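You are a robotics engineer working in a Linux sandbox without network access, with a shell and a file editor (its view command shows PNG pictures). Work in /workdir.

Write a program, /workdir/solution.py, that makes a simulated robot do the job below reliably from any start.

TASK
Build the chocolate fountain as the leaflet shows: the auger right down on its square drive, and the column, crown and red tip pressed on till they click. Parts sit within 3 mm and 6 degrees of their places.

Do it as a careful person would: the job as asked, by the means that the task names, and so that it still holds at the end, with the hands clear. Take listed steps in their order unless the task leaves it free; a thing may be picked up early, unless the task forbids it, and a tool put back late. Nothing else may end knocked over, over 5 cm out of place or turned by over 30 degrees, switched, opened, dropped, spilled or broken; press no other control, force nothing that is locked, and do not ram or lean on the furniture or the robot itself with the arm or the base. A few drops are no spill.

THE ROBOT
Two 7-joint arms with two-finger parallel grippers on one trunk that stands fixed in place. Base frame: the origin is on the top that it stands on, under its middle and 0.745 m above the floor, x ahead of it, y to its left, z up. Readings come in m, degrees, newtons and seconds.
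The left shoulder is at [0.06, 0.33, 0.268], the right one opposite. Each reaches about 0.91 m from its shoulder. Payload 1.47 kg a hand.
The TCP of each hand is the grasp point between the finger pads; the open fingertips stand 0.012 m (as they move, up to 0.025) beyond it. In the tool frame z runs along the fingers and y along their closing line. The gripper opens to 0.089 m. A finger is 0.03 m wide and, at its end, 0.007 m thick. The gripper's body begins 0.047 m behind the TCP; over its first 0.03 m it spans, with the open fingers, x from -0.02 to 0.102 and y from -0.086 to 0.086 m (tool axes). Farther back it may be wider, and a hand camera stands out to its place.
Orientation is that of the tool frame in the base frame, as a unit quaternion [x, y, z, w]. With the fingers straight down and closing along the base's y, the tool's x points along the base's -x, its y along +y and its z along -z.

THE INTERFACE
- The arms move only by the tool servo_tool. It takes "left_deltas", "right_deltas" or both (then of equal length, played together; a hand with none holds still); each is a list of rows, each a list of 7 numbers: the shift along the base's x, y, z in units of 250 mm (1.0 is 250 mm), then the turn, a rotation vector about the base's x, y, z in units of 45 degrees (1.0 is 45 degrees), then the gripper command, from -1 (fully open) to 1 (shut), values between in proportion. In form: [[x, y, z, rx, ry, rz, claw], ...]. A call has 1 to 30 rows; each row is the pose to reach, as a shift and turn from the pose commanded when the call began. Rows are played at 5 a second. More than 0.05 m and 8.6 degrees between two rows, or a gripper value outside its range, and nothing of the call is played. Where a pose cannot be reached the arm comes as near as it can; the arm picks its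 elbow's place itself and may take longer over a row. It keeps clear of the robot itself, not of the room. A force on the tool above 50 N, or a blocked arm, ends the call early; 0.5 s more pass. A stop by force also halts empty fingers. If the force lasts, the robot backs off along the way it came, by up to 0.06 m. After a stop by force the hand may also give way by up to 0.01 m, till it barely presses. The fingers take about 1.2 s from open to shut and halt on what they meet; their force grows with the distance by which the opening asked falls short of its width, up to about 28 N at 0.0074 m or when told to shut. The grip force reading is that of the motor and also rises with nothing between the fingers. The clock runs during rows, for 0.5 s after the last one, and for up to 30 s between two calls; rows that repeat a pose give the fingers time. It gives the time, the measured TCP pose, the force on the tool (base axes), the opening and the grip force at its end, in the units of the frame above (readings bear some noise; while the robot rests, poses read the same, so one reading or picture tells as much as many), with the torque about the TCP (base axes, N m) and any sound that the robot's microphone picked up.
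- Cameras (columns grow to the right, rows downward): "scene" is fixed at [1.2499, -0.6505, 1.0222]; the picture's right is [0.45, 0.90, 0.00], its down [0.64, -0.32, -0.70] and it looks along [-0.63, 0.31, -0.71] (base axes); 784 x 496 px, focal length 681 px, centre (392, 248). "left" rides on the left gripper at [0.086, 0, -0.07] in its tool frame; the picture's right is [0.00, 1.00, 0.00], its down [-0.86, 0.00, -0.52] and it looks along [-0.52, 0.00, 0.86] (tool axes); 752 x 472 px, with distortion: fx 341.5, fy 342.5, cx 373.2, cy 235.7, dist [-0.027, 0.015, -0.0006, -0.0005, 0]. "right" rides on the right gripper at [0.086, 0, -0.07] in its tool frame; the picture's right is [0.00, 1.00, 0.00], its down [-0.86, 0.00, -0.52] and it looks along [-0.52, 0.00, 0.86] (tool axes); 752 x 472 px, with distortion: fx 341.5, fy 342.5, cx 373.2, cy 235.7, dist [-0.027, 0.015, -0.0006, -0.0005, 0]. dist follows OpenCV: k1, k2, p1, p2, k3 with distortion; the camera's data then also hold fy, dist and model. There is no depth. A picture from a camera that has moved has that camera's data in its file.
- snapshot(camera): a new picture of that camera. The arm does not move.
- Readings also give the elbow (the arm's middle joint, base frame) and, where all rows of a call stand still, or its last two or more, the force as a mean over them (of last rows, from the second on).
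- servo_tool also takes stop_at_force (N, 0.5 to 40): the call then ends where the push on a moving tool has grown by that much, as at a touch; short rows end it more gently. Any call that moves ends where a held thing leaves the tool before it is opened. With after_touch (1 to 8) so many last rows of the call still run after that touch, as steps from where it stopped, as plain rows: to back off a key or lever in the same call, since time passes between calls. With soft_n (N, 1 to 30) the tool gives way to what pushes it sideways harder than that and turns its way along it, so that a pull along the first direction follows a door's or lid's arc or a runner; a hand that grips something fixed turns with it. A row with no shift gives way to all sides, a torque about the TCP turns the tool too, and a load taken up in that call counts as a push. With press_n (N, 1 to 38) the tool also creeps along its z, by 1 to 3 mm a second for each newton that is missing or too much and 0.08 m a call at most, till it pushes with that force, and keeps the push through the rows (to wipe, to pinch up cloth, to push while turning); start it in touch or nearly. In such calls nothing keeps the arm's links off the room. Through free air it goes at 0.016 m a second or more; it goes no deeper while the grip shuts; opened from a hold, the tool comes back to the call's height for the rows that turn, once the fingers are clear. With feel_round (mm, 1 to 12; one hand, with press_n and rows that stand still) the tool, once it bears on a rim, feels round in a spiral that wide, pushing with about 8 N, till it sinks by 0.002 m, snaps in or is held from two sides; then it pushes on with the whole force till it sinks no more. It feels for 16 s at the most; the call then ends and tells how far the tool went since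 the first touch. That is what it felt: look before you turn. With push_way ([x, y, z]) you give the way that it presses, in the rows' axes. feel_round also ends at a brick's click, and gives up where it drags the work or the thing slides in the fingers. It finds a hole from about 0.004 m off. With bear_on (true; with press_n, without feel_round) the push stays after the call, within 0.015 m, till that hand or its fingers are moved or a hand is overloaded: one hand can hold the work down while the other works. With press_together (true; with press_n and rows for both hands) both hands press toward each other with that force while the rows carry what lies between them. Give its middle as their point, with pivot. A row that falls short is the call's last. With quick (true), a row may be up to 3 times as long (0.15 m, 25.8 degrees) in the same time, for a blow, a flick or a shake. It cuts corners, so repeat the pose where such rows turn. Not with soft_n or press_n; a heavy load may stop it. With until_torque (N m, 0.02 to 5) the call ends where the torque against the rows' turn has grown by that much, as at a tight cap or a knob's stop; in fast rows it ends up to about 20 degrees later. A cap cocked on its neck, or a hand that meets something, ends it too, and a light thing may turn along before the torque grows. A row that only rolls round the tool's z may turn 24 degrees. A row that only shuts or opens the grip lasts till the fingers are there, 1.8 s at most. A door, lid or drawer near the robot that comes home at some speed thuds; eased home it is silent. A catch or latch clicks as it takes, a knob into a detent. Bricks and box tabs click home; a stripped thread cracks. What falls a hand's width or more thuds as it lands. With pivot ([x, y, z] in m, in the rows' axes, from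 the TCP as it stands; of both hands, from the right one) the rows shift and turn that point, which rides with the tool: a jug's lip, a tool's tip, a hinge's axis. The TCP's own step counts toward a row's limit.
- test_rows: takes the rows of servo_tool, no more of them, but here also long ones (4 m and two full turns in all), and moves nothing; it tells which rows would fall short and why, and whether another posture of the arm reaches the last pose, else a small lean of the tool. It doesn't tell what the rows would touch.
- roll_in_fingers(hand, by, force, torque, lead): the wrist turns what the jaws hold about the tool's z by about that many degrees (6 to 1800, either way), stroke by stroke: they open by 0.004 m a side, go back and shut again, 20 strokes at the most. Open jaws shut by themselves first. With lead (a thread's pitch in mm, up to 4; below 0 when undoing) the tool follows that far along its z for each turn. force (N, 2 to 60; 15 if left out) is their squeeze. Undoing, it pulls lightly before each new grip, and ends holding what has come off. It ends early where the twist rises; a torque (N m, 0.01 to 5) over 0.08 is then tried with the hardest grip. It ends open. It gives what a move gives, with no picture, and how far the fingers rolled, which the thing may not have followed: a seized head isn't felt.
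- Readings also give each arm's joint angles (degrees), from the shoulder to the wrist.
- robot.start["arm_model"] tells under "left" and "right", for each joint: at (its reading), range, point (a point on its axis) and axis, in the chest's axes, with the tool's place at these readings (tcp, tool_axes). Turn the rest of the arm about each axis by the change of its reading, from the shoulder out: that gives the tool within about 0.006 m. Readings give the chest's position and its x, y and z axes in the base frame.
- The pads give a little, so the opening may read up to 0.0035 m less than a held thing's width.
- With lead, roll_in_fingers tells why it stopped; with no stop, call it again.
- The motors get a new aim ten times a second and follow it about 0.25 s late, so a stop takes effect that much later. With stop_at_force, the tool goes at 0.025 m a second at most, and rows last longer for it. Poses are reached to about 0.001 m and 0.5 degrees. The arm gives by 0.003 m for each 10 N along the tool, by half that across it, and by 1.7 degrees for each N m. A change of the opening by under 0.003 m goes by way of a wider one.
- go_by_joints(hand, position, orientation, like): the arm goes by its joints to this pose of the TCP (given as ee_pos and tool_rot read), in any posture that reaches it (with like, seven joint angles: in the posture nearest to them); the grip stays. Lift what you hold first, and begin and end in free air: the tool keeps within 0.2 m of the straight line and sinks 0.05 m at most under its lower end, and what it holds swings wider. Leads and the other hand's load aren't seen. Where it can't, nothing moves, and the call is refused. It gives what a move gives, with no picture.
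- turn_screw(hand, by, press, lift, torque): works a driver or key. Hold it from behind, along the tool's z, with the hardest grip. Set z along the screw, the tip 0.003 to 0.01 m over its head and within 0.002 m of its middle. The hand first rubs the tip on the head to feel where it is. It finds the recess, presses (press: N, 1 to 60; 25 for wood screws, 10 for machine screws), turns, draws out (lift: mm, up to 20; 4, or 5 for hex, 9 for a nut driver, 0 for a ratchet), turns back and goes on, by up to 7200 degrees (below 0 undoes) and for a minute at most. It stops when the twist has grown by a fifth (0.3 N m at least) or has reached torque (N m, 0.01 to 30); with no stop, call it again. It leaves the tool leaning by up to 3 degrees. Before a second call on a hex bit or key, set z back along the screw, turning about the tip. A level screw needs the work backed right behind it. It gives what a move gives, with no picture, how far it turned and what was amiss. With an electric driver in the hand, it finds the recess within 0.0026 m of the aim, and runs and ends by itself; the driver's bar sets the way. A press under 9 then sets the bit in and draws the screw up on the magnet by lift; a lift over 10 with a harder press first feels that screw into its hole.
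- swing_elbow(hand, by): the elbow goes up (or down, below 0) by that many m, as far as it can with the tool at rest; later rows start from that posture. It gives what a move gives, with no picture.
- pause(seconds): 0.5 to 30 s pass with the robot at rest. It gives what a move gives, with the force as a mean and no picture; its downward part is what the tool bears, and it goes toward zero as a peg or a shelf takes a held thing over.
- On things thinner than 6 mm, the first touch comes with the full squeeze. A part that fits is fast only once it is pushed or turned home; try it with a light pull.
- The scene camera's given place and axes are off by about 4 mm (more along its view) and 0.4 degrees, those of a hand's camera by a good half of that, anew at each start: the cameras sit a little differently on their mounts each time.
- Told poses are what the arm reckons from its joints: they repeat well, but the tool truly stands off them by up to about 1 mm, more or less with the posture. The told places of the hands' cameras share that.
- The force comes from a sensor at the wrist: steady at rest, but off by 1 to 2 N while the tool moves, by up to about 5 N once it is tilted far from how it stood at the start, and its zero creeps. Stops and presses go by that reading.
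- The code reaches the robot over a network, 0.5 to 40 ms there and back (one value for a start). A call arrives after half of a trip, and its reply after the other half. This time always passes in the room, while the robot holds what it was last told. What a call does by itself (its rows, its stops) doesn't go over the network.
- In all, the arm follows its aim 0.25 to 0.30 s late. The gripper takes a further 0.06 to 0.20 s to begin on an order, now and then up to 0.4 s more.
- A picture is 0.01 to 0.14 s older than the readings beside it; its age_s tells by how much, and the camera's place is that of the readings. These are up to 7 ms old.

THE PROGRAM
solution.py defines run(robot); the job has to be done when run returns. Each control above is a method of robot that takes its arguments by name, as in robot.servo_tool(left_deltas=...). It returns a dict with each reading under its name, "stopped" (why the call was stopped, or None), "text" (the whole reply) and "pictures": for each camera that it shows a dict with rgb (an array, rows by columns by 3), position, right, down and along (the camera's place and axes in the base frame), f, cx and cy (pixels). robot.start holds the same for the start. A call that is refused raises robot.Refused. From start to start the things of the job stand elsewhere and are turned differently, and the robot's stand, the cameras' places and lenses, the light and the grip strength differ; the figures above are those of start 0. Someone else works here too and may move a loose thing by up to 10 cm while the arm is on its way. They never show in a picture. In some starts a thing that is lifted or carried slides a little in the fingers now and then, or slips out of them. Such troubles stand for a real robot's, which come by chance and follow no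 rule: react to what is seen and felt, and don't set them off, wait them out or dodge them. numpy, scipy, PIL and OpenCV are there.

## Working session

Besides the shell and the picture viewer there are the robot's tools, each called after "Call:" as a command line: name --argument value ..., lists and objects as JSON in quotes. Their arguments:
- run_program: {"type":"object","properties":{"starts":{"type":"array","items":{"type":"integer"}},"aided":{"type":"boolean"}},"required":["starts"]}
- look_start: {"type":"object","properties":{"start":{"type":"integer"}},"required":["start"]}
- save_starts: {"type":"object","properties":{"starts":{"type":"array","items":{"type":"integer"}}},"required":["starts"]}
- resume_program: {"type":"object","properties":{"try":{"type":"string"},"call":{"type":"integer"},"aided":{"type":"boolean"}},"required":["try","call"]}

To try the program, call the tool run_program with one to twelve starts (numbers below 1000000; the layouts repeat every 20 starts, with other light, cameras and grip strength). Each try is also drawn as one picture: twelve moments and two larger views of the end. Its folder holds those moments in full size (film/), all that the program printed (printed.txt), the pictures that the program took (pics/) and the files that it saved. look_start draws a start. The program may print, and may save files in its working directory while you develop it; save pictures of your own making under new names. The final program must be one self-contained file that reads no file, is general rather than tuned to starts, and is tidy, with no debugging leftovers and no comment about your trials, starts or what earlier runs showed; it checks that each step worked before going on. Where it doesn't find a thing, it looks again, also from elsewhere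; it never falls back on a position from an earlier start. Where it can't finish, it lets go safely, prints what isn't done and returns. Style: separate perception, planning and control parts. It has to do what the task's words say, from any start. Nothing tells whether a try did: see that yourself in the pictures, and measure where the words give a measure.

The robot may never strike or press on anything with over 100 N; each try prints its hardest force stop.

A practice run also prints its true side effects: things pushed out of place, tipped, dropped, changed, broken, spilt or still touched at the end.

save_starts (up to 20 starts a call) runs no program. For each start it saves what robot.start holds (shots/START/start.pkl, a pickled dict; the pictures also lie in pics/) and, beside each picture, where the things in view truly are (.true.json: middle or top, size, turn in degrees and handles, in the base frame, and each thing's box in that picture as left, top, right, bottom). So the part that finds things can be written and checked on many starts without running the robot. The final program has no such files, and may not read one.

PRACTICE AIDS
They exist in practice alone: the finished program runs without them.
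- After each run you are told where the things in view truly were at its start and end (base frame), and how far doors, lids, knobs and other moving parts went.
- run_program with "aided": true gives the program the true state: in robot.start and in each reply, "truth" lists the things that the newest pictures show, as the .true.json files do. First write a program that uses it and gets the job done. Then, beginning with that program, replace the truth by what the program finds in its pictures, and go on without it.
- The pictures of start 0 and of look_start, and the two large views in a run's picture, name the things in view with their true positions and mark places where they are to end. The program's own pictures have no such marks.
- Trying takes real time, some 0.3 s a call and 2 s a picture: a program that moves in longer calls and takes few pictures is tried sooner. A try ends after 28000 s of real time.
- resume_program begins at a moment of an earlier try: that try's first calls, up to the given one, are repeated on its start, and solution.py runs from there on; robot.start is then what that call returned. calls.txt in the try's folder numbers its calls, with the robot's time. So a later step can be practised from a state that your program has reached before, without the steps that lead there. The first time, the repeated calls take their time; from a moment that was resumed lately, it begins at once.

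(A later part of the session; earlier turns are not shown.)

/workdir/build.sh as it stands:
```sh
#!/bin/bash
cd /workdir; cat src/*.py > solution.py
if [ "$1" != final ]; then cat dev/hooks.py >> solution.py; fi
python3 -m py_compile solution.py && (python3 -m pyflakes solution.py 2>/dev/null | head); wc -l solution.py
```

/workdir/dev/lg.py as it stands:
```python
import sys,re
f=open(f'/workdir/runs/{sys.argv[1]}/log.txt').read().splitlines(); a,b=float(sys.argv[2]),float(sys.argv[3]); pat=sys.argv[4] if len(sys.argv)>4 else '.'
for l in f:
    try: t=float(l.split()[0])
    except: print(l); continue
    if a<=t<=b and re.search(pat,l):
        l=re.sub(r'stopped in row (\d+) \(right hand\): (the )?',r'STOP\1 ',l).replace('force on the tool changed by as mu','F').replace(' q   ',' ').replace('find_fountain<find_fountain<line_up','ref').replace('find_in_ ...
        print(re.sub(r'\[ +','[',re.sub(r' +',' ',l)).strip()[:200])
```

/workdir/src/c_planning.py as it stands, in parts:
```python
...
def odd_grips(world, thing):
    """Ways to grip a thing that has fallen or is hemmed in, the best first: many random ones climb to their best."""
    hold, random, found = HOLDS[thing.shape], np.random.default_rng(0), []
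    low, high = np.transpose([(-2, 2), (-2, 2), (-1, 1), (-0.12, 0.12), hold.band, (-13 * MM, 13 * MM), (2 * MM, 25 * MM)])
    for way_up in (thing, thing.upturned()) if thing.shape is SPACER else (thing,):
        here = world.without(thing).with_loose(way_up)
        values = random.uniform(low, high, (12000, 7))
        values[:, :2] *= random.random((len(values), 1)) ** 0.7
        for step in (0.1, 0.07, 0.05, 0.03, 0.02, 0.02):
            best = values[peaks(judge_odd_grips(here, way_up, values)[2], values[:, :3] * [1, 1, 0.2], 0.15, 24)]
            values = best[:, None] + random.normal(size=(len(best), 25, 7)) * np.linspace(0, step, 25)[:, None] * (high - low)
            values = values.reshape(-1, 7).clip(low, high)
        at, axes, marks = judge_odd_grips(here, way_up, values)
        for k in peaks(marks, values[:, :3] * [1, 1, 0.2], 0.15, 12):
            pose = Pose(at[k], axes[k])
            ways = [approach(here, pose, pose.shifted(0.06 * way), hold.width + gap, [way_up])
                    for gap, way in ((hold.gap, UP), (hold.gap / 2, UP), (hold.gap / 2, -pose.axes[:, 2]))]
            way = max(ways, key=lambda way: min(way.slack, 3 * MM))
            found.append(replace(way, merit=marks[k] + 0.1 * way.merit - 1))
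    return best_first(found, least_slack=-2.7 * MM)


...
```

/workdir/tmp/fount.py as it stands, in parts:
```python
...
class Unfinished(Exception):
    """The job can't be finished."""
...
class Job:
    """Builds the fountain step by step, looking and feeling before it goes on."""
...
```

```bash
cd /workdir && sed -i 's/least_slack=-2.7 \* MM/least_slack=-4.5 * MM/' src/c_planning.py && cat >> dev/hooks.py <<'E'
if 2000 <= _START < 3000:
    _K = (_START // 20) % 10; _po = Job.put_on; _S['armed'] = True; _act = Job.act
    def _put_on(self, ways):
        if self.world.done == _K and _S['armed']: _S['armed'] = False; _S['drop'] = True
        _po(self, ways)
    def _a(self):
        if self.world.done > _K: raise Unfinished('TEST OVER')
        _act(self)
    Job.put_on = _put_on; Job.act = _a
E
./build.sh; rm -rf src_v3; cp -r src src_v3
```

```text
2022 solution.py
```

Call:
run_program --starts '[62,66,69,71,75,77,60,63,67,68,73,74]' --aided true

```text
start 62: the program ran to its end; ended at 426 s after 228 calls; force stops 0; side effects: none; picture: runs/014_start62/film.png
truly, at the start (base frame, m): white auger middle [0.82, -0.085, 0.099], turned 0.0 degrees; brown spacer middle [0.356, -0.374, 0.009], turned -144.0 degrees; large fountain tier middle [0.48, -0.1, 0.023], turned 0.0 degrees; brown spacer middle [0.338, -0.194, 0.019], turned -169.0 degrees; medium fountain tier middle [0.68, -0.095, 0.023], turned 0.0 degrees; brown spacer middle [0.878, -0.187, 0.019], turned 9.0 degrees; small fountain tier middle [0.294, -0.083, 0.023], turned 70.0 degrees; fountain column middle [0.459, -0.366, 0.081], turned 64.0 degrees; copper crown middle [0.75, -0.355, 0.018], turned 50.0 degrees; red auger tip middle [0.718, -0.211, 0.02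], turned -108.0 degrees; chocolate fountain leaflet middle [0.639, 0.08, 0.133], turned 1.0 degrees; chocolate fountain base middle [0.59, -0.255, 0.052], turned 0.0 degrees; blue party board middle [0.59, -0.195, 0.028], turned 0.0 degrees
truly, at the end (base frame, m): white auger middle [0.59, -0.256, 0.153], turned 89.0 degrees; brown spacer middle [0.59, -0.256, 0.093], turned -144.0 degrees; large fountain tier middle [0.59, -0.255, 0.115], turned -15.0 degrees; brown spacer middle [0.589, -0.255, 0.137], turned -138.0 degrees; medium fountain tier middle [0.59, -0.255, 0.159], turned -30.0 degrees; brown spacer middle [0.59, -0.255, 0.181], turned -36.0 degrees; small fountain tier middle [0.59, -0.256, 0.203], turned -2.0 degrees; fountain column middle [0.59, -0.255, 0.145], turned 64.0 degrees; copper crown middle [0.59, -0.255, 0.227], turned 53.0 degrees; red auger tip middle [0.59, -0.256, 0.242], turned -107.0 degrees; chocolate fountain base middle [0.59, -0.255, 0.052], turned 0.0 degrees
The fountain is built.
t 425.5 wall 947 looks 50

start 66: the program ran to its end; ended at 351 s after 182 calls; force stops 0; side effects: none; picture: runs/014_start66/film.png
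truly, at the start (base frame, m): white auger middle [0.72, -0.085, 0.099], turned 0.0 degrees; brown spacer middle [0.205, -0.003, 0.009], turned 105.0 degrees; large fountain tier middle [0.38, -0.1, 0.023], turned 0.0 degrees; brown spacer middle [0.169, -0.274, 0.016], turned 19.0 degrees; medium fountain tier middle [0.815, -0.107, 0.02], turned -155.0 degrees; brown spacer middle [0.762, -0.23, 0.019], turned -116.0 degrees; small fountain tier middle [0.211, -0.111, 0.023], turned 147.0 degrees; fountain column middle [0.307, -0.259, 0.091], turned -176.0 degrees; copper crown middle [0.688, -0.327, 0.019], turned 57.0 degrees; red auger tip middle [0.609, -0.154, 0.02], turned 119.0 degrees; chocolate fountain base middle [0.49, -0.255, 0.052], turned 0.0 degrees; chocolate fountain leaflet middle [0.531, 0.116, 0.133], turned 1.0 degrees; blue party board middle [0.49, -0.195, 0.028], turned 0.0 degrees
truly, at the end (base frame, m): white auger middle [0.49, -0.255, 0.153], turned 90.0 degrees; large fountain tier middle [0.491, -0.255, 0.115], turned 45.0 degrees; medium fountain tier middle [0.491, -0.255, 0.159], turned -169.0 degrees; brown spacer middle [0.49, -0.255, 0.181], turned -116.0 degrees; small fountain tier middle [0.491, -0.255, 0.203], turned 162.0 degrees; fountain column middle [0.49, -0.255, 0.145], turned -176.0 degrees; copper crown middle [0.49, -0.255, 0.227], turned 57.0 degrees; red auger tip middle [0.49, -0.255, 0.242], turned 119.0 degrees; chocolate fountain base middle [0.49, -0.255, 0.052], turned 0.0 degrees; blue party board middle [0.49, -0.195, 0.028], turned 0.0 degrees
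The fountain is built.
t 351.0 wall 782 looks 44

start 69: the program ran to its end; ended at 443 s after 221 calls; force stops 0; side effects: none; picture: runs/014_start69/film.png
truly, at the start (base frame, m): white auger middle [0.82, -0.085, 0.099], turned 0.0 degrees; brown spacer middle [0.294, -0.165, 0.019], turned -81.0 degrees; large fountain tier middle [0.48, -0.1, 0.023], turned 0.0 degrees; brown spacer middle [0.452, -0.318, 0.019], turned -65.0 degrees; medium fountain tier middle [0.68, -0.095, 0.023], turned 0.0 degrees; brown spacer middle [0.862, -0.21, 0.019], turned 28.0 degrees; small fountain tier middle [0.313, -0.025, 0.02], turned -111.0 degrees; fountain column middle [0.388, -0.332, 0.091], turned -40.0 degrees; copper crown middle [0.774, -0.278, 0.019], turned -18.0 degrees; red auger tip middle [0.706, -0.209, 0.02], turned -75.0 degrees; chocolate fountain base middle [0.59, -0.255, 0.052], turned 0.0 degrees; blue party board middle [0.59, -0.195, 0.028], turned 0.0 degrees; chocolate fountain leaflet middle [0.705, 0.12, 0.133], turned -5.0 degrees
truly, at the end (base frame, m): white auger middle [0.59, -0.255, 0.153], turned 90.0 degrees; brown spacer middle [0.59, -0.255, 0.137], turned -20.0 degrees; large fountain tier middle [0.59, -0.256, 0.115], turned 0.0 degrees; brown spacer middle [0.59, -0.256, 0.181], turned -64.0 degrees; medium fountain tier middle [0.59, -0.255, 0.159], turned -15.0 degrees; small fountain tier middle [0.59, -0.255, 0.203], turned -122.0 degrees; fountain column middle [0.59, -0.255, 0.145], turned -40.0 degrees; copper crown middle [0.59, -0.255, 0.227], turned -18.0 degrees; red auger tip middle [0.59, -0.255, 0.242], turned -165.0 degrees; chocolate fountain base middle [0.59, -0.255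, 0.052], turned 0.0 degrees
The fountain is built.
t 442.9 wall 932 looks 50

start 71: the program ran to its end; ended at 345 s after 182 calls; force stops 0; side effects: none; picture: runs/014_start71/film.png
truly, at the start (base frame, m): white auger middle [0.72, -0.085, 0.099], turned 0.0 degrees; brown spacer middle [0.289, -0.369, 0.014], turned -4.0 degrees; large fountain tier middle [0.296, -0.119, 0.023], turned 85.0 degrees; brown spacer middle [0.486, -0.056, 0.019], turned 122.0 degrees; medium fountain tier middle [0.58, -0.095, 0.023], turned 0.0 degrees; brown spacer middle [0.684, -0.205, 0.019], turned 122.0 degrees; small fountain tier middle [0.163, -0.137, 0.02], turned -43.0 degrees; fountain column middle [0.33, -0.302, 0.091], turned -151.0 degrees; copper crown middle [0.676, -0.358, 0.016], turned 137.0 degrees; red auger tip middle [0.628, -0.168, 0.02], turned -20.0 degrees; chocolate fountain base middle [0.49, -0.255, 0.052], turned 0.0 degrees; blue party board middle [0.49, -0.195, 0.028], turned 0.0 degrees; chocolate fountain leaflet middle [0.59, 0.134, 0.133], turned -13.0 degrees
truly, at the end (base frame, m): white auger middle [0.49, -0.256, 0.153], turned 1.0 degrees; brown spacer middle [0.491, -0.255, 0.137], turned 0.0 degrees; large fountain tier middle [0.491, -0.255, 0.115], turned 85.0 degrees; brown spacer middle [0.49, -0.255, 0.093], turned 108.0 degrees; medium fountain tier middle [0.49, -0.255, 0.159], turned 0.0 degrees; brown spacer middle [0.49, -0.255, 0.181], turned 122.0 degrees; small fountain tier middle [0.49, -0.255, 0.203], turned -27.0 degrees; fountain column middle [0.49, -0.255, 0.145], turned -151.0 degrees; copper crown middle [0.49, -0.255, 0.227], turned 135.0 degrees; red auger tip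 middle [0.49, -0.256, 0.242], turned -15.0 degrees; chocolate fountain base middle [0.49, -0.255, 0.052], turned 0.0 degrees; blue party board middle [0.49, -0.195, 0.028], turned 0.0 degrees
The fountain is built.
t 344.6 wall 756 looks 44

start 75: the program ran to its end; ended at 352 s after 186 calls; force stops 0; side effects: none; picture: runs/014_start75/film.png
truly, at the start (base frame, m): white auger middle [0.77, -0.085, 0.099], turned 0.0 degrees; brown spacer middle [0.216, -0.262, 0.015], turned -4.0 degrees; large fountain tier middle [0.43, -0.1, 0.023], turned 0.0 degrees; brown spacer middle [0.397, -0.328, 0.019], turned 73.0 degrees; medium fountain tier middle [0.666, -0.08, 0.023], turned -133.0 degrees; brown spacer middle [0.823, -0.099, 0.019], turned -115.0 degrees; small fountain tier middle [0.226, -0.127, 0.022], turned -141.0 degrees; fountain column middle [0.296, -0.218, 0.091], turned -81.0 degrees; copper crown middle [0.692, -0.257, 0.019], turned 45.0 degrees; red auger tip middle [0.556, -0.106, 0.02], turned -154.0 degrees; chocolate fountain leaflet middle [0.532, 0.105, 0.133], turned 2.0 degrees; chocolate fountain base middle [0.54, -0.255, 0.052], turned 0.0 degrees; blue party board middle [0.54, -0.195, 0.028], turned 0.0 degrees
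truly, at the end (base frame, m): white auger middle [0.54, -0.255, 0.153], turned 1.0 degrees; large fountain tier middle [0.54, -0.256, 0.115], turned 45.0 degrees; brown spacer middle [0.539, -0.255, 0.137], turned 59.0 degrees; medium fountain tier middle [0.54, -0.256, 0.159], turned -163.0 degrees; brown spacer middle [0.539, -0.255, 0.181], turned -146.0 degrees; small fountain tier middle [0.54, -0.255, 0.203], turned -125.0 degrees; fountain column middle [0.54, -0.255, 0.145], turned -82.0 degrees; copper crown middle [0.54, -0.255, 0.227], turned 45.0 degrees; red auger tip middle [0.54, -0.255, 0.242], turned -153.0 degrees; chocolate fountain base middle [0.54, -0.255, 0.052], turned 0.0 degrees
The fountain is built.
t 352.0 wall 833 looks 44

start 77: the program ran to its end; ended at 462 s after 194 calls; force stops 0; side effects: none; picture: runs/014_start77/film.png
truly, at the start (base frame, m): white auger middle [0.82, -0.085, 0.099], turned 0.0 degrees; brown spacer middle [0.268, -0.274, 0.015], turned 89.0 degrees; large fountain tier middle [0.48, -0.1, 0.023], turned 0.0 degrees; brown spacer middle [0.29, -0.152, 0.019], turned -126.0 degrees; medium fountain tier middle [0.712, -0.101, 0.023], turned -90.0 degrees; brown spacer middle [0.845, 0.001, 0.009], turned -91.0 degrees; small fountain tier middle [0.306, -0.01, 0.018], turned 25.0 degrees; fountain column middle [0.43, -0.281, 0.091], turned -144.0 degrees; copper crown middle [0.774, -0.275, 0.019], turned -45.0 degrees; red auger tip middle [0.724, -0.19, 0.02], turned -114.0 degrees; chocolate fountain leaflet middle [0.583, 0.09, 0.133], turned 0.0 degrees; chocolate fountain base middle [0.59, -0.255, 0.052], turned 0.0 degrees; blue party board middle [0.59, -0.195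, 0.028], turned 0.0 degrees
truly, at the end (base frame, m): white auger middle [0.59, -0.255, 0.153], turned 92.0 degrees; brown spacer middle [0.59, -0.254, 0.137], turned 161.0 degrees; large fountain tier middle [0.59, -0.254, 0.115], turned -30.0 degrees; brown spacer middle [0.59, -0.255, 0.093], turned -156.0 degrees; medium fountain tier middle [0.59, -0.254, 0.159], turned -122.0 degrees; brown spacer middle [0.845, 0.001, 0.009], turned -91.0 degrees; small fountain tier middle [0.306, -0.01, 0.018], turned 25.0 degrees; fountain column middle [0.59, -0.255, 0.145], turned -144.0 degrees; copper crown middle [0.774, -0.275, 0.019], turned -45.0 degrees; red auger tip middle [0.724, -0.19, 0.02], turned -114.0 degrees; chocolate fountain base middle [0.59, -0.255, 0.052], turned 0.0 degrees
Looking again: the spacer is not where it was.
Looking again: the hand met something on its way to the spacer.
Looking again: the arm was stopped on its way.
Looking again: the arm was stopped on its way.
Looking again: the arm was stopped on its way.
Looking again: the arm was stopped on its way.
Not finished: the arm was stopped on its way. Still to be put on: spacer, small tier, crown, red tip.
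t 461.8 wall 932 looks 55

start 60: the program ran to its end; ended at 359 s after 183 calls; force stops 0; side effects: none; picture: runs/014_start60/film.png
truly, at the start (base frame, m): white auger middle [0.72, -0.085, 0.099], turned 0.0 degrees; brown spacer middle [0.199, -0.093, 0.019], turned 35.0 degrees; large fountain tier middle [0.38, -0.1, 0.023], turned 0.0 degrees; brown spacer middle [0.172, -0.174, 0.016], turned 14.0 degrees; medium fountain tier middle [0.605, -0.089, 0.023], turned -80.0 degrees; brown spacer middle [0.767, -0.156, 0.019], turned -120.0 degrees; small fountain tier middle [0.181, -0.29, 0.023], turned -130.0 degrees; fountain column middle [0.262, -0.316, 0.091], turned -94.0 degrees; copper crown middle [0.645, -0.305, 0.019], turned 0.0 degrees; red auger tip middle [0.663, -0.248, 0.02], turned 118.0 degrees; chocolate fountain leaflet middle [0.51, 0.128, 0.133], turned 1.0 degrees; chocolate fountain base middle [0.49, -0.255, 0.052], turned 0.0 degrees; blue party board middle [0.49, -0.195, 0.028], turned 0.0 degrees
truly, at the end (base frame, m): white auger middle [0.49, -0.255, 0.153], turned 89.0 degrees; large fountain tier middle [0.49, -0.255, 0.115], turned 30.0 degrees; medium fountain tier middle [0.49, -0.254, 0.159], turned -92.0 degrees; brown spacer middle [0.491, -0.255, 0.181], turned -120.0 degrees; small fountain tier middle [0.49, -0.254, 0.203], turned -100.0 degrees; fountain column middle [0.49, -0.255, 0.145], turned -94.0 degrees; copper crown middle [0.49, -0.255, 0.227], turned 0.0 degrees; red auger tip middle [0.49, -0.255, 0.242], turned 118.0 degrees; chocolate fountain base middle [0.49, -0.255, 0.052], turned 0.0 degrees; chocolate fountain leaflet middle [0.51, 0.128, 0.133],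 turned 1.0 degrees; blue party board middle [0.49, -0.195, 0.028], turned 0.0 degrees
The fountain is built.
t 359.4 wall 789 looks 44

start 63: the program ran to its end; ended at 352 s after 182 calls; force stops 0; side effects: none; picture: runs/014_start63/film.png
truly, at the start (base frame, m): white auger middle [0.77, -0.085, 0.099], turned 0.0 degrees; brown spacer middle [0.221, -0.225, 0.016], turned 76.0 degrees; large fountain tier middle [0.43, -0.1, 0.023], turned 0.0 degrees; brown spacer middle [0.33, -0.273, 0.019], turned -80.0 degrees; medium fountain tier middle [0.674, -0.083, 0.023], turned 118.0 degrees; brown spacer middle [0.836, -0.265, 0.019], turned 125.0 degrees; small fountain tier middle [0.302, -0.124, 0.023], turned 173.0 degrees; fountain column middle [0.407, -0.338, 0.091], turned 71.0 degrees; copper crown middle [0.684, -0.254, 0.019], turned -14.0 degrees; red auger tip middle [0.695, -0.177, 0.02], turned -86.0 degrees; chocolate fountain base middle [0.54, -0.255, 0.052], turned 0.0 degrees; blue party board middle [0.54, -0.195, 0.028], turned 0.0 degrees; chocolate fountain leaflet middle [0.576, 0.123, 0.133], turned -2.0 degrees
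truly, at the end (base frame, m): white auger middle [0.541, -0.255, 0.153], turned 0.0 degrees; large fountain tier middle [0.54, -0.254, 0.115], turned 60.0 degrees; brown spacer middle [0.541, -0.255, 0.093], turned -80.0 degrees; medium fountain tier middle [0.54, -0.255, 0.159], turned 103.0 degrees; brown spacer middle [0.541, -0.256, 0.181], turned 140.0 degrees; small fountain tier middle [0.54, -0.255, 0.203], turned 159.0 degrees; fountain column middle [0.54, -0.255, 0.145], turned 72.0 degrees; copper crown middle [0.54, -0.255, 0.227], turned -14.0 degrees; red auger tip middle [0.541, -0.255, 0.242], turned -86.0 degrees; chocolate fountain base middle [0.54, -0.255, 0.052], turned 0.0 degrees
The fountain is built.
t 351.6 wall 819 looks 44

start 67: the program ran to its end; ended at 312 s after 175 calls; force stops 0; side effects: none; picture: runs/014_start67/film.png
truly, at the start (base frame, m): white auger middle [0.72, -0.085, 0.099], turned 0.0 degrees; brown spacer middle [0.357, -0.289, 0.019], turned 175.0 degrees; large fountain tier middle [0.38, -0.1, 0.023], turned 0.0 degrees; brown spacer middle [0.152, -0.122, 0.009], turned 85.0 degrees; medium fountain tier middle [0.781, -0.291, 0.023], turned -108.0 degrees; brown spacer middle [0.81, -0.163, 0.016], turned -92.0 degrees; small fountain tier middle [0.252, -0.125, 0.023], turned 174.0 degrees; fountain column middle [0.311, -0.235, 0.091], turned -174.0 degrees; copper crown middle [0.645, -0.305, 0.019], turned 0.0 degrees; red auger tip middle [0.678, -0.13, 0.02], turned 45.0 degrees; chocolate fountain leaflet middle [0.511, 0.141, 0.133], turned 4.0 degrees; chocolate fountain base middle [0.49, -0.255, 0.052], turned 0.0 degrees; blue party board middle [0.49, -0.195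, 0.028], turned 0.0 degrees
truly, at the end (base frame, m): white auger middle [0.72, -0.085, 0.099], turned 0.0 degrees; brown spacer middle [0.357, -0.289, 0.019], turned 175.0 degrees; large fountain tier middle [0.38, -0.1, 0.023], turned 0.0 degrees; brown spacer middle [0.152, -0.122, 0.009], turned 85.0 degrees; medium fountain tier middle [0.781, -0.291, 0.023], turned -108.0 degrees; brown spacer middle [0.603, -0.1, 0.019], turned -157.0 degrees; small fountain tier middle [0.252, -0.125, 0.023], turned 174.0 degrees; fountain column middle [0.49, -0.255, 0.145], turned -173.0 degrees; copper crown middle [0.645, -0.305, 0.019], turned 0.0 degrees; red auger tip middle [0.678, -0.13, 0.02], turned 45.0 degrees; chocolate fountain base middle [0.49, -0.255, 0.052], turned 0.0 degrees; blue party board middle [0.49, -0.195, 0.028], turned 0.0 degrees; chocolate fountain leaflet middle [0.511, 0.141, 0.133], turned 4.0 degrees
Looking again: the hand finds no way there.
Looking again: the hand finds no way there.
Looking again: the hand finds no way there.
Looking again: the hand finds no way there.
Looking again: the hand finds no way there.
Not finished: the hand finds no way there. Still to be put on: auger, spacer, large tier, spacer, medium tier, spacer, small tier, crown, red tip.
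t 312.3 wall 572 looks 20

start 68: the program ran to its end; ended at 344 s after 185 calls; force stops 0; side effects: none; picture: runs/014_start68/film.png
truly, at the start (base frame, m): white auger middle [0.72, -0.085, 0.099], turned 0.0 degrees; brown spacer middle [0.22, -0.234, 0.019], turned 33.0 degrees; large fountain tier middle [0.38, -0.1, 0.023], turned 0.0 degrees; brown spacer middle [0.324, -0.37, 0.014], turned -34.0 degrees; medium fountain tier middle [0.587, -0.065, 0.023], turned 175.0 degrees; brown spacer middle [0.766, -0.153, 0.019], turned -49.0 degrees; small fountain tier middle [0.18, -0.024, 0.019], turned -23.0 degrees; fountain column middle [0.205, -0.31, 0.091], turned 165.0 degrees; copper crown middle [0.648, -0.346, 0.019], turned 121.0 degrees; red auger tip middle [0.671, -0.145, 0.02], turned -119.0 degrees; chocolate fountain base middle [0.49, -0.255, 0.052], turned 0.0 degrees; blue party board middle [0.49, -0.195, 0.028], turned 0.0 degrees; chocolate fountain leaflet middle [0.576, 0.107, 0.133], turned 2.0 degrees
truly, at the end (base frame, m): white auger middle [0.49, -0.256, 0.153], turned 0.0 degrees; brown spacer middle [0.49, -0.255, 0.093], turned 75.0 degrees; large fountain tier middle [0.49, -0.255, 0.115], turned 45.0 degrees; brown spacer middle [0.49, -0.256, 0.137], turned -36.0 degrees; medium fountain tier middle [0.49, -0.254, 0.159], turned 130.0 degrees; brown spacer middle [0.491, -0.255, 0.181], turned -49.0 degrees; small fountain tier middle [0.49, -0.255, 0.203], turned -38.0 degrees; fountain column middle [0.49, -0.255, 0.145], turned 164.0 degrees; copper crown middle [0.49, -0.255, 0.227], turned 121.0 degrees; red auger tip middle [0.49, -0.256, 0.242], turned -119.0 degrees;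 chocolate fountain base middle [0.49, -0.255, 0.052], turned 0.0 degrees; blue party board middle [0.49, -0.195, 0.028], turned 0.0 degrees
The fountain is built.
t 344.4 wall 777 looks 44

start 73: the program ran to its end; ended at 404 s after 212 calls; force stops 0; side effects: none; picture: runs/014_start73/film.png
truly, at the start (base frame, m): white auger middle [0.82, -0.085, 0.099], turned 0.0 degrees; brown spacer middle [0.587, -0.075, 0.019], turned -35.0 degrees; large fountain tier middle [0.48, -0.1, 0.023], turned 0.0 degrees; brown spacer middle [0.329, -0.15, 0.019], turned 21.0 degrees; medium fountain tier middle [0.707, -0.075, 0.023], turned -3.0 degrees; brown spacer middle [0.838, -0.153, 0.019], turned 176.0 degrees; small fountain tier middle [0.244, -0.092, 0.017], turned -103.0 degrees; fountain column middle [0.418, -0.3, 0.091], turned -98.0 degrees; copper crown middle [0.775, -0.292, 0.019], turned -55.0 degrees; red auger tip middle [0.732, -0.195, 0.02], turned -41.0 degrees; chocolate fountain leaflet middle [0.625, 0.146, 0.133], turned 13.0 degrees; chocolate fountain base middle [0.59, -0.255, 0.052], turned 0.0 degrees
truly, at the end (base frame, m): white auger middle [0.59, -0.255, 0.153], turned 92.0 degrees; brown spacer middle [0.59, -0.255, 0.181], turned -65.0 degrees; large fountain tier middle [0.59, -0.256, 0.115], turned -15.0 degrees; brown spacer middle [0.59, -0.254, 0.093], turned 21.0 degrees; medium fountain tier middle [0.59, -0.255, 0.159], turned 0.0 degrees; brown spacer middle [0.59, -0.255, 0.137], turned 71.0 degrees; small fountain tier middle [0.59, -0.255, 0.203], turned -58.0 degrees; fountain column middle [0.59, -0.255, 0.145], turned -98.0 degrees; copper crown middle [0.59, -0.255, 0.227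], turned -59.0 degrees; red auger tip middle [0.59, -0.255, 0.242], turned -42.0 degrees; chocolate fountain base middle [0.59, -0.255, 0.052], turned 0.0 degrees
The fountain is built.
t 404.4 wall 873 looks 49

start 74: the program ran to its end; ended at 393 s after 197 calls; force stops 0; side effects: none; picture: runs/014_start74/film.png
truly, at the start (base frame, m): white auger middle [0.72, -0.085, 0.099], turned 0.0 degrees; brown spacer middle [0.297, -0.234, 0.019], turned -6.0 degrees; large fountain tier middle [0.38, -0.1, 0.023], turned 0.0 degrees; brown spacer middle [0.22, -0.172, 0.019], turned -118.0 degrees; medium fountain tier middle [0.768, -0.192, 0.023], turned 113.0 degrees; brown spacer middle [0.76, -0.319, 0.019], turned 98.0 degrees; small fountain tier middle [0.278, -0.356, 0.022], turned 13.0 degrees; fountain column middle [0.219, -0.244, 0.091], turned -64.0 degrees; copper crown middle [0.659, -0.346, 0.019], turned 138.0 degrees; red auger tip middle [0.652, -0.214, 0.02], turned 98.0 degrees; chocolate fountain leaflet middle [0.525, 0.147, 0.133], turned 1.0 degrees; blue party board middle [0.49, -0.195, 0.028], turned 0.0 degrees; chocolate fountain base middle [0.49, -0.255, 0.052], turned 0.0 degrees
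truly, at the end (base frame, m): white auger middle [0.489, -0.256, 0.153], turned 90.0 degrees; large fountain tier middle [0.49, -0.256, 0.115], turned 0.0 degrees; medium fountain tier middle [0.491, -0.255, 0.159], turned 97.0 degrees; brown spacer middle [0.491, -0.255, 0.181], turned 98.0 degrees; small fountain tier middle [0.49, -0.256, 0.203], turned 14.0 degrees; fountain column middle [0.49, -0.255, 0.145], turned -64.0 degrees; copper crown middle [0.49, -0.255, 0.227], turned 138.0 degrees; red auger tip middle [0.489, -0.256, 0.242], turned 100.0 degrees; chocolate fountain base middle [0.49, -0.255, 0.052], turned 0.0 degrees; blue party board middle [0.49, -0.195, 0.028], turned 0.0 degrees; chocolate fountain leaflet middle [0.525, 0.147, 0.133], turned 1.0 degrees
Looking again: the spacer is not where it was.
The fountain is built.
t 392.5 wall 835 looks 51
```

```bash
cd /workdir; grep -n SETBACK runs/014_start77/log.txt runs/014_start67/log.txt | cut -c1-120; T=$(grep SETBACK runs/014_start77/log.txt | sed -n 2p | awk '{print $1}'); python3 dev/lg.py 014_start77 $(python3 -c "print($T-40)") 500 | head -60
```

```text
runs/014_start77/log.txt:138:197.2 #86 SETBACK the spacer is not where it was
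runs/014_start77/log.txt:222:304.5 #139 SETBACK the hand met something on its way to the spacer
runs/014_start77/log.txt:244:341.7 #152 SETBACK the arm was stopped on its way
runs/014_start77/log.txt:266:377.8 #165 SETBACK the arm was stopped on its way
runs/014_start77/log.txt:290:416.8 #180 SETBACK the arm was stopped on its way
runs/014_start77/log.txt:312:456.0 #193 SETBACK the arm was stopped on its way
runs/014_start67/log.txt:99:138.1 #70 SETBACK the hand finds no way there
runs/014_start67/log.txt:132:170.2 #89 SETBACK the hand finds no way there
runs/014_start67/log.txt:169:213.3 #111 SETBACK the hand finds no way there
runs/014_start67/log.txt:221:267.0 #148 SETBACK the hand finds no way there
runs/014_start67/log.txt:260:303.0 #173 SETBACK the hand finds no way there
265.4 #121 feel<take [706.9 -98. 54.6] [-14.9 42.1 -0.1] F [-0.2 -0.2 -0.3] w62.4
265.4 #122 LOOK 32 sight<take
265.4 #122 locate sight<take medium tier@[713.5 -100.1 9.9] t0.3 s0.70 err[1.6 0.9 -0.1] tt0 moved [0.2 0.1 -0.1] 0.3deg
266.6 #123 feel<take [707. -98.2 53.3] [-14.9 42.1 -0.1] F [0. -0.4 -0.4] w62.4
268.5 #124 set_opening<take [706.8 -98.1 53.2] [-15.3 41.8 0.1] F [0. -0.6 -0.2] w40.4
270.1 #125 move<come_out<take [707.2 -98.5 113.7] [-15.3 41.8 0.1] F [-0.1 -0.4 -1.1] w40.4 foot[714. -100.3 70.5]
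273.2 #126 travel<hover<put_on [587. -249.7 298.5] [-44.8 42. -0.2] F [0.4 -0.3 -0.9] w40.4 q [-118, 2, 140, 117, -49, 57, -87] foot[592. -254.9 255.3]
273.2 #126 HOVER put_on k 7 merit 2.00 slack 18.0
273.2 #127 LOOK 33 line_up<put_on
273.2 #127 inhand medium tier@[592.9 -253.9 255.5] t0.3 s0.61 err[1.9 0.2 -0.5] tt0 moved [0.9 1. 0.1] 0.2deg
273.2 #127 locate ref column@[591.8 -254.4 63.5] t0.0 s0.72 err[1.8 0.7 -0.5] tt0 moved [-0.5 0.8 -0.5] 0.0deg
273.2 #127 fountain base@[591.7 -254.3 9.5] t0.0 s0.58 err[1.7 0.7 -1. ] tt0 s0.72
274.7 #128 move<line_up<put_on [585.3 -250.4 284.1] [-45.3 41.9 0.5] F [0.5 -0.4 -0.8] w40.4 foot[591.4 -254.3 241.1]
277.8 #129 feel<lower<go_home [585.5 -250.7 258.3] [-45.2 41.9 0.5] F [0.3 -0.2 -0.8] w40.4 foot[591.6 -254.6 215.3]
281.2 #130 feel<lower<go_home [585.5 -251. 193.3] [-45.3 41.9 0.5] F [0.4 -0.2 -0.8] w40.4 foot[591.6 -254.9 150.3]
282.9 #131 feel<go_home<put_on [585.9 -250.6 189.2] [-45.2 41.9 0.5] F [0.2 -0.1 0.4] w40.4 foot[592. -254.5 146.2] STOP6 Fc
284.1 #132 set_opening<let_go<put_on [585.9 -250.6 189.2] [-45.2 41.9 0.5] F [0.2 -0.2 0. ] w52.0
284.1 #133 LOOK 34 put_on
284.1 #133 locate find_on_fountain<find_on_fountain<put_on medium tier@[591.7 -254.3 145.7] t0.3 s0.58 err[1.8 0.6 -0.3] tt0 moved [0. -0.1 -0.3] 0.3deg
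284.1 #133 on fountain medium tier True
286.2 #134 move<come_out<put_on [585.6 -250.2 299.5] [-45.2 41.9 0.5] F [0.3 -0.3 -0.3] w52.0
299.2 #135 travel<hover<take [841.6 -3.9 91.1] [-122.6 -47. 4.9] F [-0.7 -0.4 -0.3] w52.0 q [3, 75, 38, 47, -7, 24, -47]
300.2 #136 raise_elbow<travel<hover [841.9 -4.3 92.4] [-122.6 -47. 4.9] F [-1.1 -0.4 -0.6] w52.0 q [5, 74, 32, 47, 2, 24, -52] HEARD pop
300.2 #136 HOVER take k 0 merit -0.34 slack -1.0
300.2 #137 LOOK 35 sight<take
300.2 #137 locate sight<take spacer@[846.5 0.2 -0.3] t0.1 s0.63 err[1.5 -0.8 -0.3] tt0 moved [-0.8 -1.4 -0.3] 0.1deg
301.3 #138 move<take [841.7 -5.5 93.3] [-122.6 -47.1 4.9] F [-1.1 -0.4 -0.4] w52.0
304.5 #139 feel<take [846.2 -2.1 56.6] [-121. -48.3 6.7] F [-0.7 -0.9 -0.5] w52.0 STOP12 arm was blocked (forearm on someth
304.5 #139 SETBACK the hand met something on its way to the spacer
305.7 #140 move<come_out<start_afresh [847.2 -2.9 92.5] [-121. -48.3 6.7] F [-1.1 -0.5 -0.3] w52.0
309.9 #141 travel<survey<start_afresh [569.7 -129.7 314. ] [179.9 -11.9 0.2] F [0. -0.1 -0.3] w88.8 q [21, 4, 1, 100, -5, 64, 25]
309.9 #142 LOOK 36 survey<start_afresh
313.1 #143 travel<survey<start_afresh [687. -345.6 298.5] [100.3 -8. 0.2] F [0.1 -0.2 -0.6] w88.8 q [9, 32, -13, 62, -1, 84, 78]
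313.1 #144 LOOK 37 survey<start_afresh
315.5 #145 travel<survey<start_afresh [499.9 -324.1 297.9] [89.4 21.8 -0.1] F [-0.6 -0.1 -0.4] w88.8 q [4, -6, -13, 113, 20, 76, 75]
315.5 #146 LOOK 38 survey<start_afresh
317.9 #147 travel<survey<start_afresh [289.6 -279.3 329.3] [70.3 0.1 0.2] F [-0.1 0. -0.4] w88.8 q [1, -48, 6, 138, 5, 89, 115]
317.9 #148 LOOK 39 survey<start_afresh
321.1 #149 travel<survey<start_afresh [352.7 -78.4 297.7] [100. -27.8 -0.2] F [0.3 0. -0.2] w88.8 q [6, -5, 45, 110, -16, 91, 132]
321.1 #150 LOOK 40 survey<start_afresh
321.1 #150 SURVEY mount [1.1 4. -1.4] [3.3 2.2 -0.3] done 6
321.1 #150 base@[591.1 -255.4 10. ] t0.0 s0.56 err[1.1 -0.4 -0.5] tt0
321.1 #150 crown@[774.7 -276.1 10. ] t0.0 s0.70 err[0.7 -1.1 0. ] tt0
321.1 #150 red tip@[724.9 -190.3 10. ] t0.0 s0.71 err[0.9 -0.3 0. ] tt0
321.1 #150 spacer@[845.6 -0.7 0. ] t0.0 s0.63 err[0.6 -1.7 0. ] tt0
321.1 #150 small tier@[306.6 -11.6 3.9] t10.0 s0.60 err[0.6 0.6 -1.3] tt9
321.1 #150 cup@[821.1 -85.2 10. ] t0.0 s0.56
321.1 #150 peg@[390.7 -305.2 10. ] t0.0 s0.54
339.9 #151 travel<hover<take [824.4 -9.5 128.9] [-125.5 -44.9 7.2] F [-0.9 -0.2 -0.7] w52.0 q [-7, 72, 52, 59, -45, 24, -17] STOP23 arm was blocked (forearm on someth
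341.7 #152 back_off<travel<hover [772.6 -14.1 179.4] [-140.6 -42.9 5.3] F [-0.7 -0.2 -0.8] w52.0 q [-6, 50, 39, 80, -50, 18, 14]
341.7 #152 SETBACK the arm was stopped on its way
345.3 #153 travel<survey<start_afresh [570.3 -129.9 313.3] [-179.9 -12.1 0. ] F [0. 0. -0.4] w88.8 q [-23, 6, 49, 100, -11, 64, 29]
345.3 #154 LOOK 41 survey<start_afresh
348.9 #155 travel<survey<start_afresh [686.4 -345.8 298.3] [99.8 -8. 0.1] F [-0.1 0.1 -0.6] w88.8 q [-16, 34, 29, 62, -24, 87, 90]
348.9 #156 LOOK 42 survey<start_afresh
351.3 #157 travel<survey<start_afresh [500.7 -324. 298.1] [90. 22.3 -0.3] F [-0.5 0.1 -0.4] w88.8 q [-40, -6, 28, 113, 25, 78, 71]
351.3 #158 LOOK 43 survey<start_afresh
353.7 #159 travel<survey<start_afresh [288.7 -279.3 329.6] [69.9 -0.3 0.1] F [-0.1 0.2 -0.4] w88.8 q [-39, -59, 27, 137, 23, 98, 89]
355.0 #160 raise_elbow<travel<survey [289.2 -279.3 329.5] [70.1 -0.3 0.4] F [-0.1 0.1 -0.4] w88.8 q [-11, -50, 14, 138, 10, 91, 108]
355.0 #161 LOOK 44 survey<start_afreshException ignored on flushing sys.stdout:
BrokenPipeError: [Errno 32] Broken pipe
```

```bash
cd /workdir && python3 dev/lg.py 014_start67 15 175 | head -70
```

```text
16.6 #7 travel<survey<start_afresh [499.5 -324.2 297.6] [89.9 22.3 -0.2] F [1. 0.1 -1.2] w88.8 q [13, -6, -22, 114, 20, 76, 75]
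16.6 #8 LOOK 3 survey<start_afresh
19.1 #9 travel<survey<start_afresh [289.9 -279.6 329.8] [69.8 -0.3 -0.1] F [0. -0.3 -0.1] w88.8 q [7, -48, 3, 138, 2, 89, 119]
19.1 #10 LOOK 4 survey<start_afresh
22.3 #11 travel<survey<start_afresh [352.4 -78.3 298.5] [100.1 -27.6 0.3] F [-0.3 -0.6 0.1] w88.8 q [13, -4, 38, 110, -17, 92, 133]
22.3 #12 LOOK 5 survey<start_afresh
22.3 #12 SURVEY mount [1.2 -1.1 0.3] [0. 1. -0.7] done 0
22.3 #12 base@[491.6 -255.2 10. ] t0.0 s0.76 err[1.6 -0.2 -0.5] tt0
22.3 #12 crown@[646.4 -305.4 10. ] t0.0 s0.87 err[1.4 -0.4 0. ] tt0
22.3 #12 spacer@[358.9 -289. 10. ] t0.0 s0.76 err[1.9 0. 0. ] tt0
22.3 #12 column@[312.6 -235.2 10. ] t0.0 s0.72 err[1.6 -0.2 0. ] tt0
22.3 #12 spacer@[808. -162.6 7. ] t21.9 s0.72 err[1.4 0.3 -0.6] tt21
22.3 #12 red tip@[679.7 -130.2 10. ] t0.0 s0.71 err[1.7 -0.2 0. ] tt0
22.3 #12 medium tier@[782.5 -291.4 10. ] t0.0 s0.70 err[1.5 -0.4 0. ] tt0
22.3 #12 spacer@[154.4 -122. 0. ] t0.0 s0.75 err[2.4 0. 0. ] tt0
22.3 #12 large tier@[382. -100.2 10. ] t0.0 s0.69 err[2. -0.2 0. ] tt0
22.3 #12 small tier@[253.9 -124.9 10. ] t0.0 s0.67 err[1.9 0.1 0. ] tt0
22.3 #12 auger@[721.4 -93. 9.5] t2.7 s0.35 err[1.6 -3.9 -0.6] tt0
22.3 #12 cup@[721.8 -85.3 10. ] t0.0 s0.51
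22.3 #12 peg@[291.8 -305.2 10. ] t0.0 s0.50
48.5 #13 travel<hover<take [810. -168.5 98.1] [21.1 32. 13.1] F [-0.7 0.9 -0.7] w62.0 q [-3, 53, 18, 73, 14, 28, 148]
48.5 #13 HOVER take k 0 merit 1.20 slack 10.7
48.5 #14 LOOK 6 sight<take
48.5 #14 locate sight<take spacer@[808.5 -163.3 7.2] t20.7 s0.78 err[1.7 -0.4 -0.4] tt21 moved [0.3 -0.6 0.2] 1.3deg
50.4 #15 move<take [810.2 -168.2 99.6] [21.3 33.1 12.5] F [-0.5 0.9 -0.5] w62.0
53.6 #16 feel<take [809.8 -169.7 38.9] [21.2 33.6 12.8] F [-0.7 0.7 -0.9] w62.0
53.6 #17 LOOK 7 sight<take
53.6 #17 locate sight<take spacer@[807.4 -163.4 6.6] t24.0 s0.78 err[1.1 -0.5 -1.2] tt21 moved [-0.6 -0.1 -0.8] 3.3deg
55.7 #18 set_opening<take [809.7 -169.6 39. ] [21.2 33.6 12.8] F [-0.9 0.8 -0.4] w42.0
57.0 #19 move<come_out<take [808.9 -170.1 98.7] [21.2 33.6 12.8] F [-0.7 0.5 -0.9] w42.0 foot[806.8 -164.3 66.2]
63.9 #20 travel<hover<set_down [596.5 -94.4 83.9] [-29.9 48.9 -0.4] F [-1.8 0.1 0.2] w41.6 q [43, 51, 3, 85, 111, -54, 124] foot[604.4 -99.2 52.1]
64.7 #21 raise_elbow<travel<hover [596.6 -94.3 84.2] [-29.9 48.9 -0.4] F [-1.8 0.4 0.5] w41.6 q [43, 51, 3, 85, 111, -54, 124] foot[604.5 -99.1 52.4]
64.7 #21 HOVER set_down k 0 merit 4.00 slack 3.7
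64.7 #22 LOOK 8 set_down
64.7 #22 inhand spacer@[605.5 -99.4 52.5] t3.0 s0.67 err[2. -0.5 -0.5] tt3 moved [0.6 0. 0.2] 3.3deg
66.0 #23 move<set_down [595.9 -95.3 83.1] [-30.1 48. 0.6] F [-2. 0.5 0.1] w41.6 foot[604.6 -99.7 51.3]
69.2 #24 feel<set_down [596.1 -95.5 42. ] [-30.3 48. 0.3] F [-1.6 0.5 0.5] w41.6 foot[604.7 -100. 10.2] STOP12 F
70.4 #25 set_opening<let_go<set_down [596.1 -95.6 41.9] [-30.3 48. 0.3] F [-1.7 0.4 0.2] w51.6
71.8 #26 move<come_out<set_down [596.1 -95.6 84.1] [-30.3 48. 0.3] F [-1.8 0.3 -0.1] w51.6
80.9 #27 travel<hover<take [319.4 -231.6 235.2] [-148. 10.7 0.2] F [0.3 -0.6 -0.6] w49.6 q [-43, 3, 68, 117, 175, -72, 175]
88.2 #28 travel<hover<take [316.2 -233.3 235.1] [70.6 10.2 0.1] F [0. 0.4 -0.8] w49.6 q [60, -18, -38, 129, 175, -58, -45]
92.2 #29 travel<hover<take [314. -235.1 234.9] [-165. 10.2 0. ] F [0.5 -0.3 -0.2] w49.6 q [124, -43, -73, 122, 145, -82, -128]
93.6 #30 raise_elbow<travel<hover [314.2 -235.1 234.9] [-165.1 10.1 0.1] F [0.5 -0.5 -0.5] w49.6 q [110, -6, -86, 118, 175, -71, -168]
93.6 #30 HOVER take k 0 merit 1.98 slack 17.2
93.6 #31 LOOK 9 sight<take
93.6 #31 locate sight<take column@[315.1 -235.3 9. ] t1.1 s0.68 err[2.5 -0.5 -1. ] tt0 moved [1. -0.3 -1. ] 1.1deg
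94.8 #32 move<take [314.9 -235.1 235.1] [-165.1 10.2 0.1] F [0.3 -0.5 -0.4] w49.6
98.0 #33 feel<take [314.9 -235.4 174.6] [-165. 9.8 -0.3] F [0.5 -0.3 -0.3] w49.6
98.0 #34 LOOK 10 sight<take
98.0 #34 locate sight<take column@[312.1 -235.9 8.9] t0.2 s0.72 err[0.8 -0.9 -1.1] tt0 moved [-1.8 -0.4 -1.1] 0.2deg
99.1 #35 feel<take [313.5 -235.6 174.5] [-165.1 10.1 0.1] F [0.2 -0.6 -0.6] w49.6
100.5 #36 set_opening<take [313.5 -235.6 174.4] [-165.1 10.1 0.1] F [0.2 -0.3 -0.5] w29.6
102.0 #37 move<come_out<take [313.4 -235.2 235.5] [-165.1 10.1 0.1] F [0. -0.2 -1.3] w29.6 foot[311.8 -235.9 71.1]
104.5 #38 travel<hover<put_on [492.8 -255.4 271. ] [-164.8 9.9 0.4] F [0.2 -0.3 -1.4] w29.6 q [163, -41, -125, 68, 149, -94, -162] foot[491.9 -256.9 106.6]
105.5 #39 raise_elbow<travel<hover [492.6 -255.3 271.2] [-164.8 10. 0.3] F [0.3 -0.4 -1.3] w29.6 q [166, -39, -134, 67, 155, -93, -166] foot[491.3 -256.5 106.8]
105.5 #39 HOVER put_on k 9 merit 2.00 slack 22.0
105.5 #40 LOOK 11 line_up<put_on
105.5 #40 inhand column@[491.7 -256.1 106.4] t0.2 s0.72 err[0.6 -0.2 -0.6] tt0 moved [0.5 -0.1 -0.4] 0.4deg
105.5 #40 locate ref base@[491.3 -255.8 9.4] t0.0 s0.70 err[1.3 -0.8 -1.1] tt0 moved [-0.3 -0.5 -0.6] 0.0deg
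105.5 #40 fountain base@[491.3 -255.8 9.4] t0.0 s0.76 err[1.3 -0.8 -1.1] tt0 s0.70
106.9 #41 move<line_up<put_on [493. -254.5 262.8] [-164.8 10. 0.3] F [0. -0.4 -1.5] w29.6 foot[492.1 -255.3 98. ]
109.7 #42 feel<lower<go_home [492.8 -254.6 238.2] [-164.8 10. 0.3] F [0.4 -0.3 -1.2] w29.6 foot[491.9 -255.4 73.4]
112.9 #43 feel<press<go_home [492. -254.6 228.4] [-164.8 10. 0.4] F [0. -0.4 0.3] w29.6 foot[491.2 -255.7 63.6] STOP13 F HEARD snap
114.1 #44 set_opening<let_go<put_on [492.3 -254.3 228.5] [-164.8 10. 0.4] F [0.2 -0.2 -0.3] w40.0
114.1 #45 LOOK 12 put_on
114.1 #45 locate find_on_fountain<find_on_fountain<put_on column@[490.8 -255.9 63.4] t0.1 s0.75 err[0.7 -0.8 -0.6] tt0 moved [-0.5 -0. -0.6] 0.1deg
114.1 #45 on fountain column True
115.6 #46 move<come_out<put_on [492.4 -254.3 271.5] [-164.8 10. 0.4] F [0.3 -0.5 -0.6] w40.0
117.3 #47 travel<hover<take [501.1 -247.3 270.3] [-158.7 10.9 -0.1] F [0.4 -0.3 -0.5] w38.0 q [174, -40, -143, 61, 158, -94, -175]
118.1 #48 raise_elbow<travel<hover [501. -247.3 270.3] [-158.7 10.9 -0.1] F [0.2 -0.2 -0.6] w38.0 q [174, -40, -143, 61, 158, -94, -175]
```

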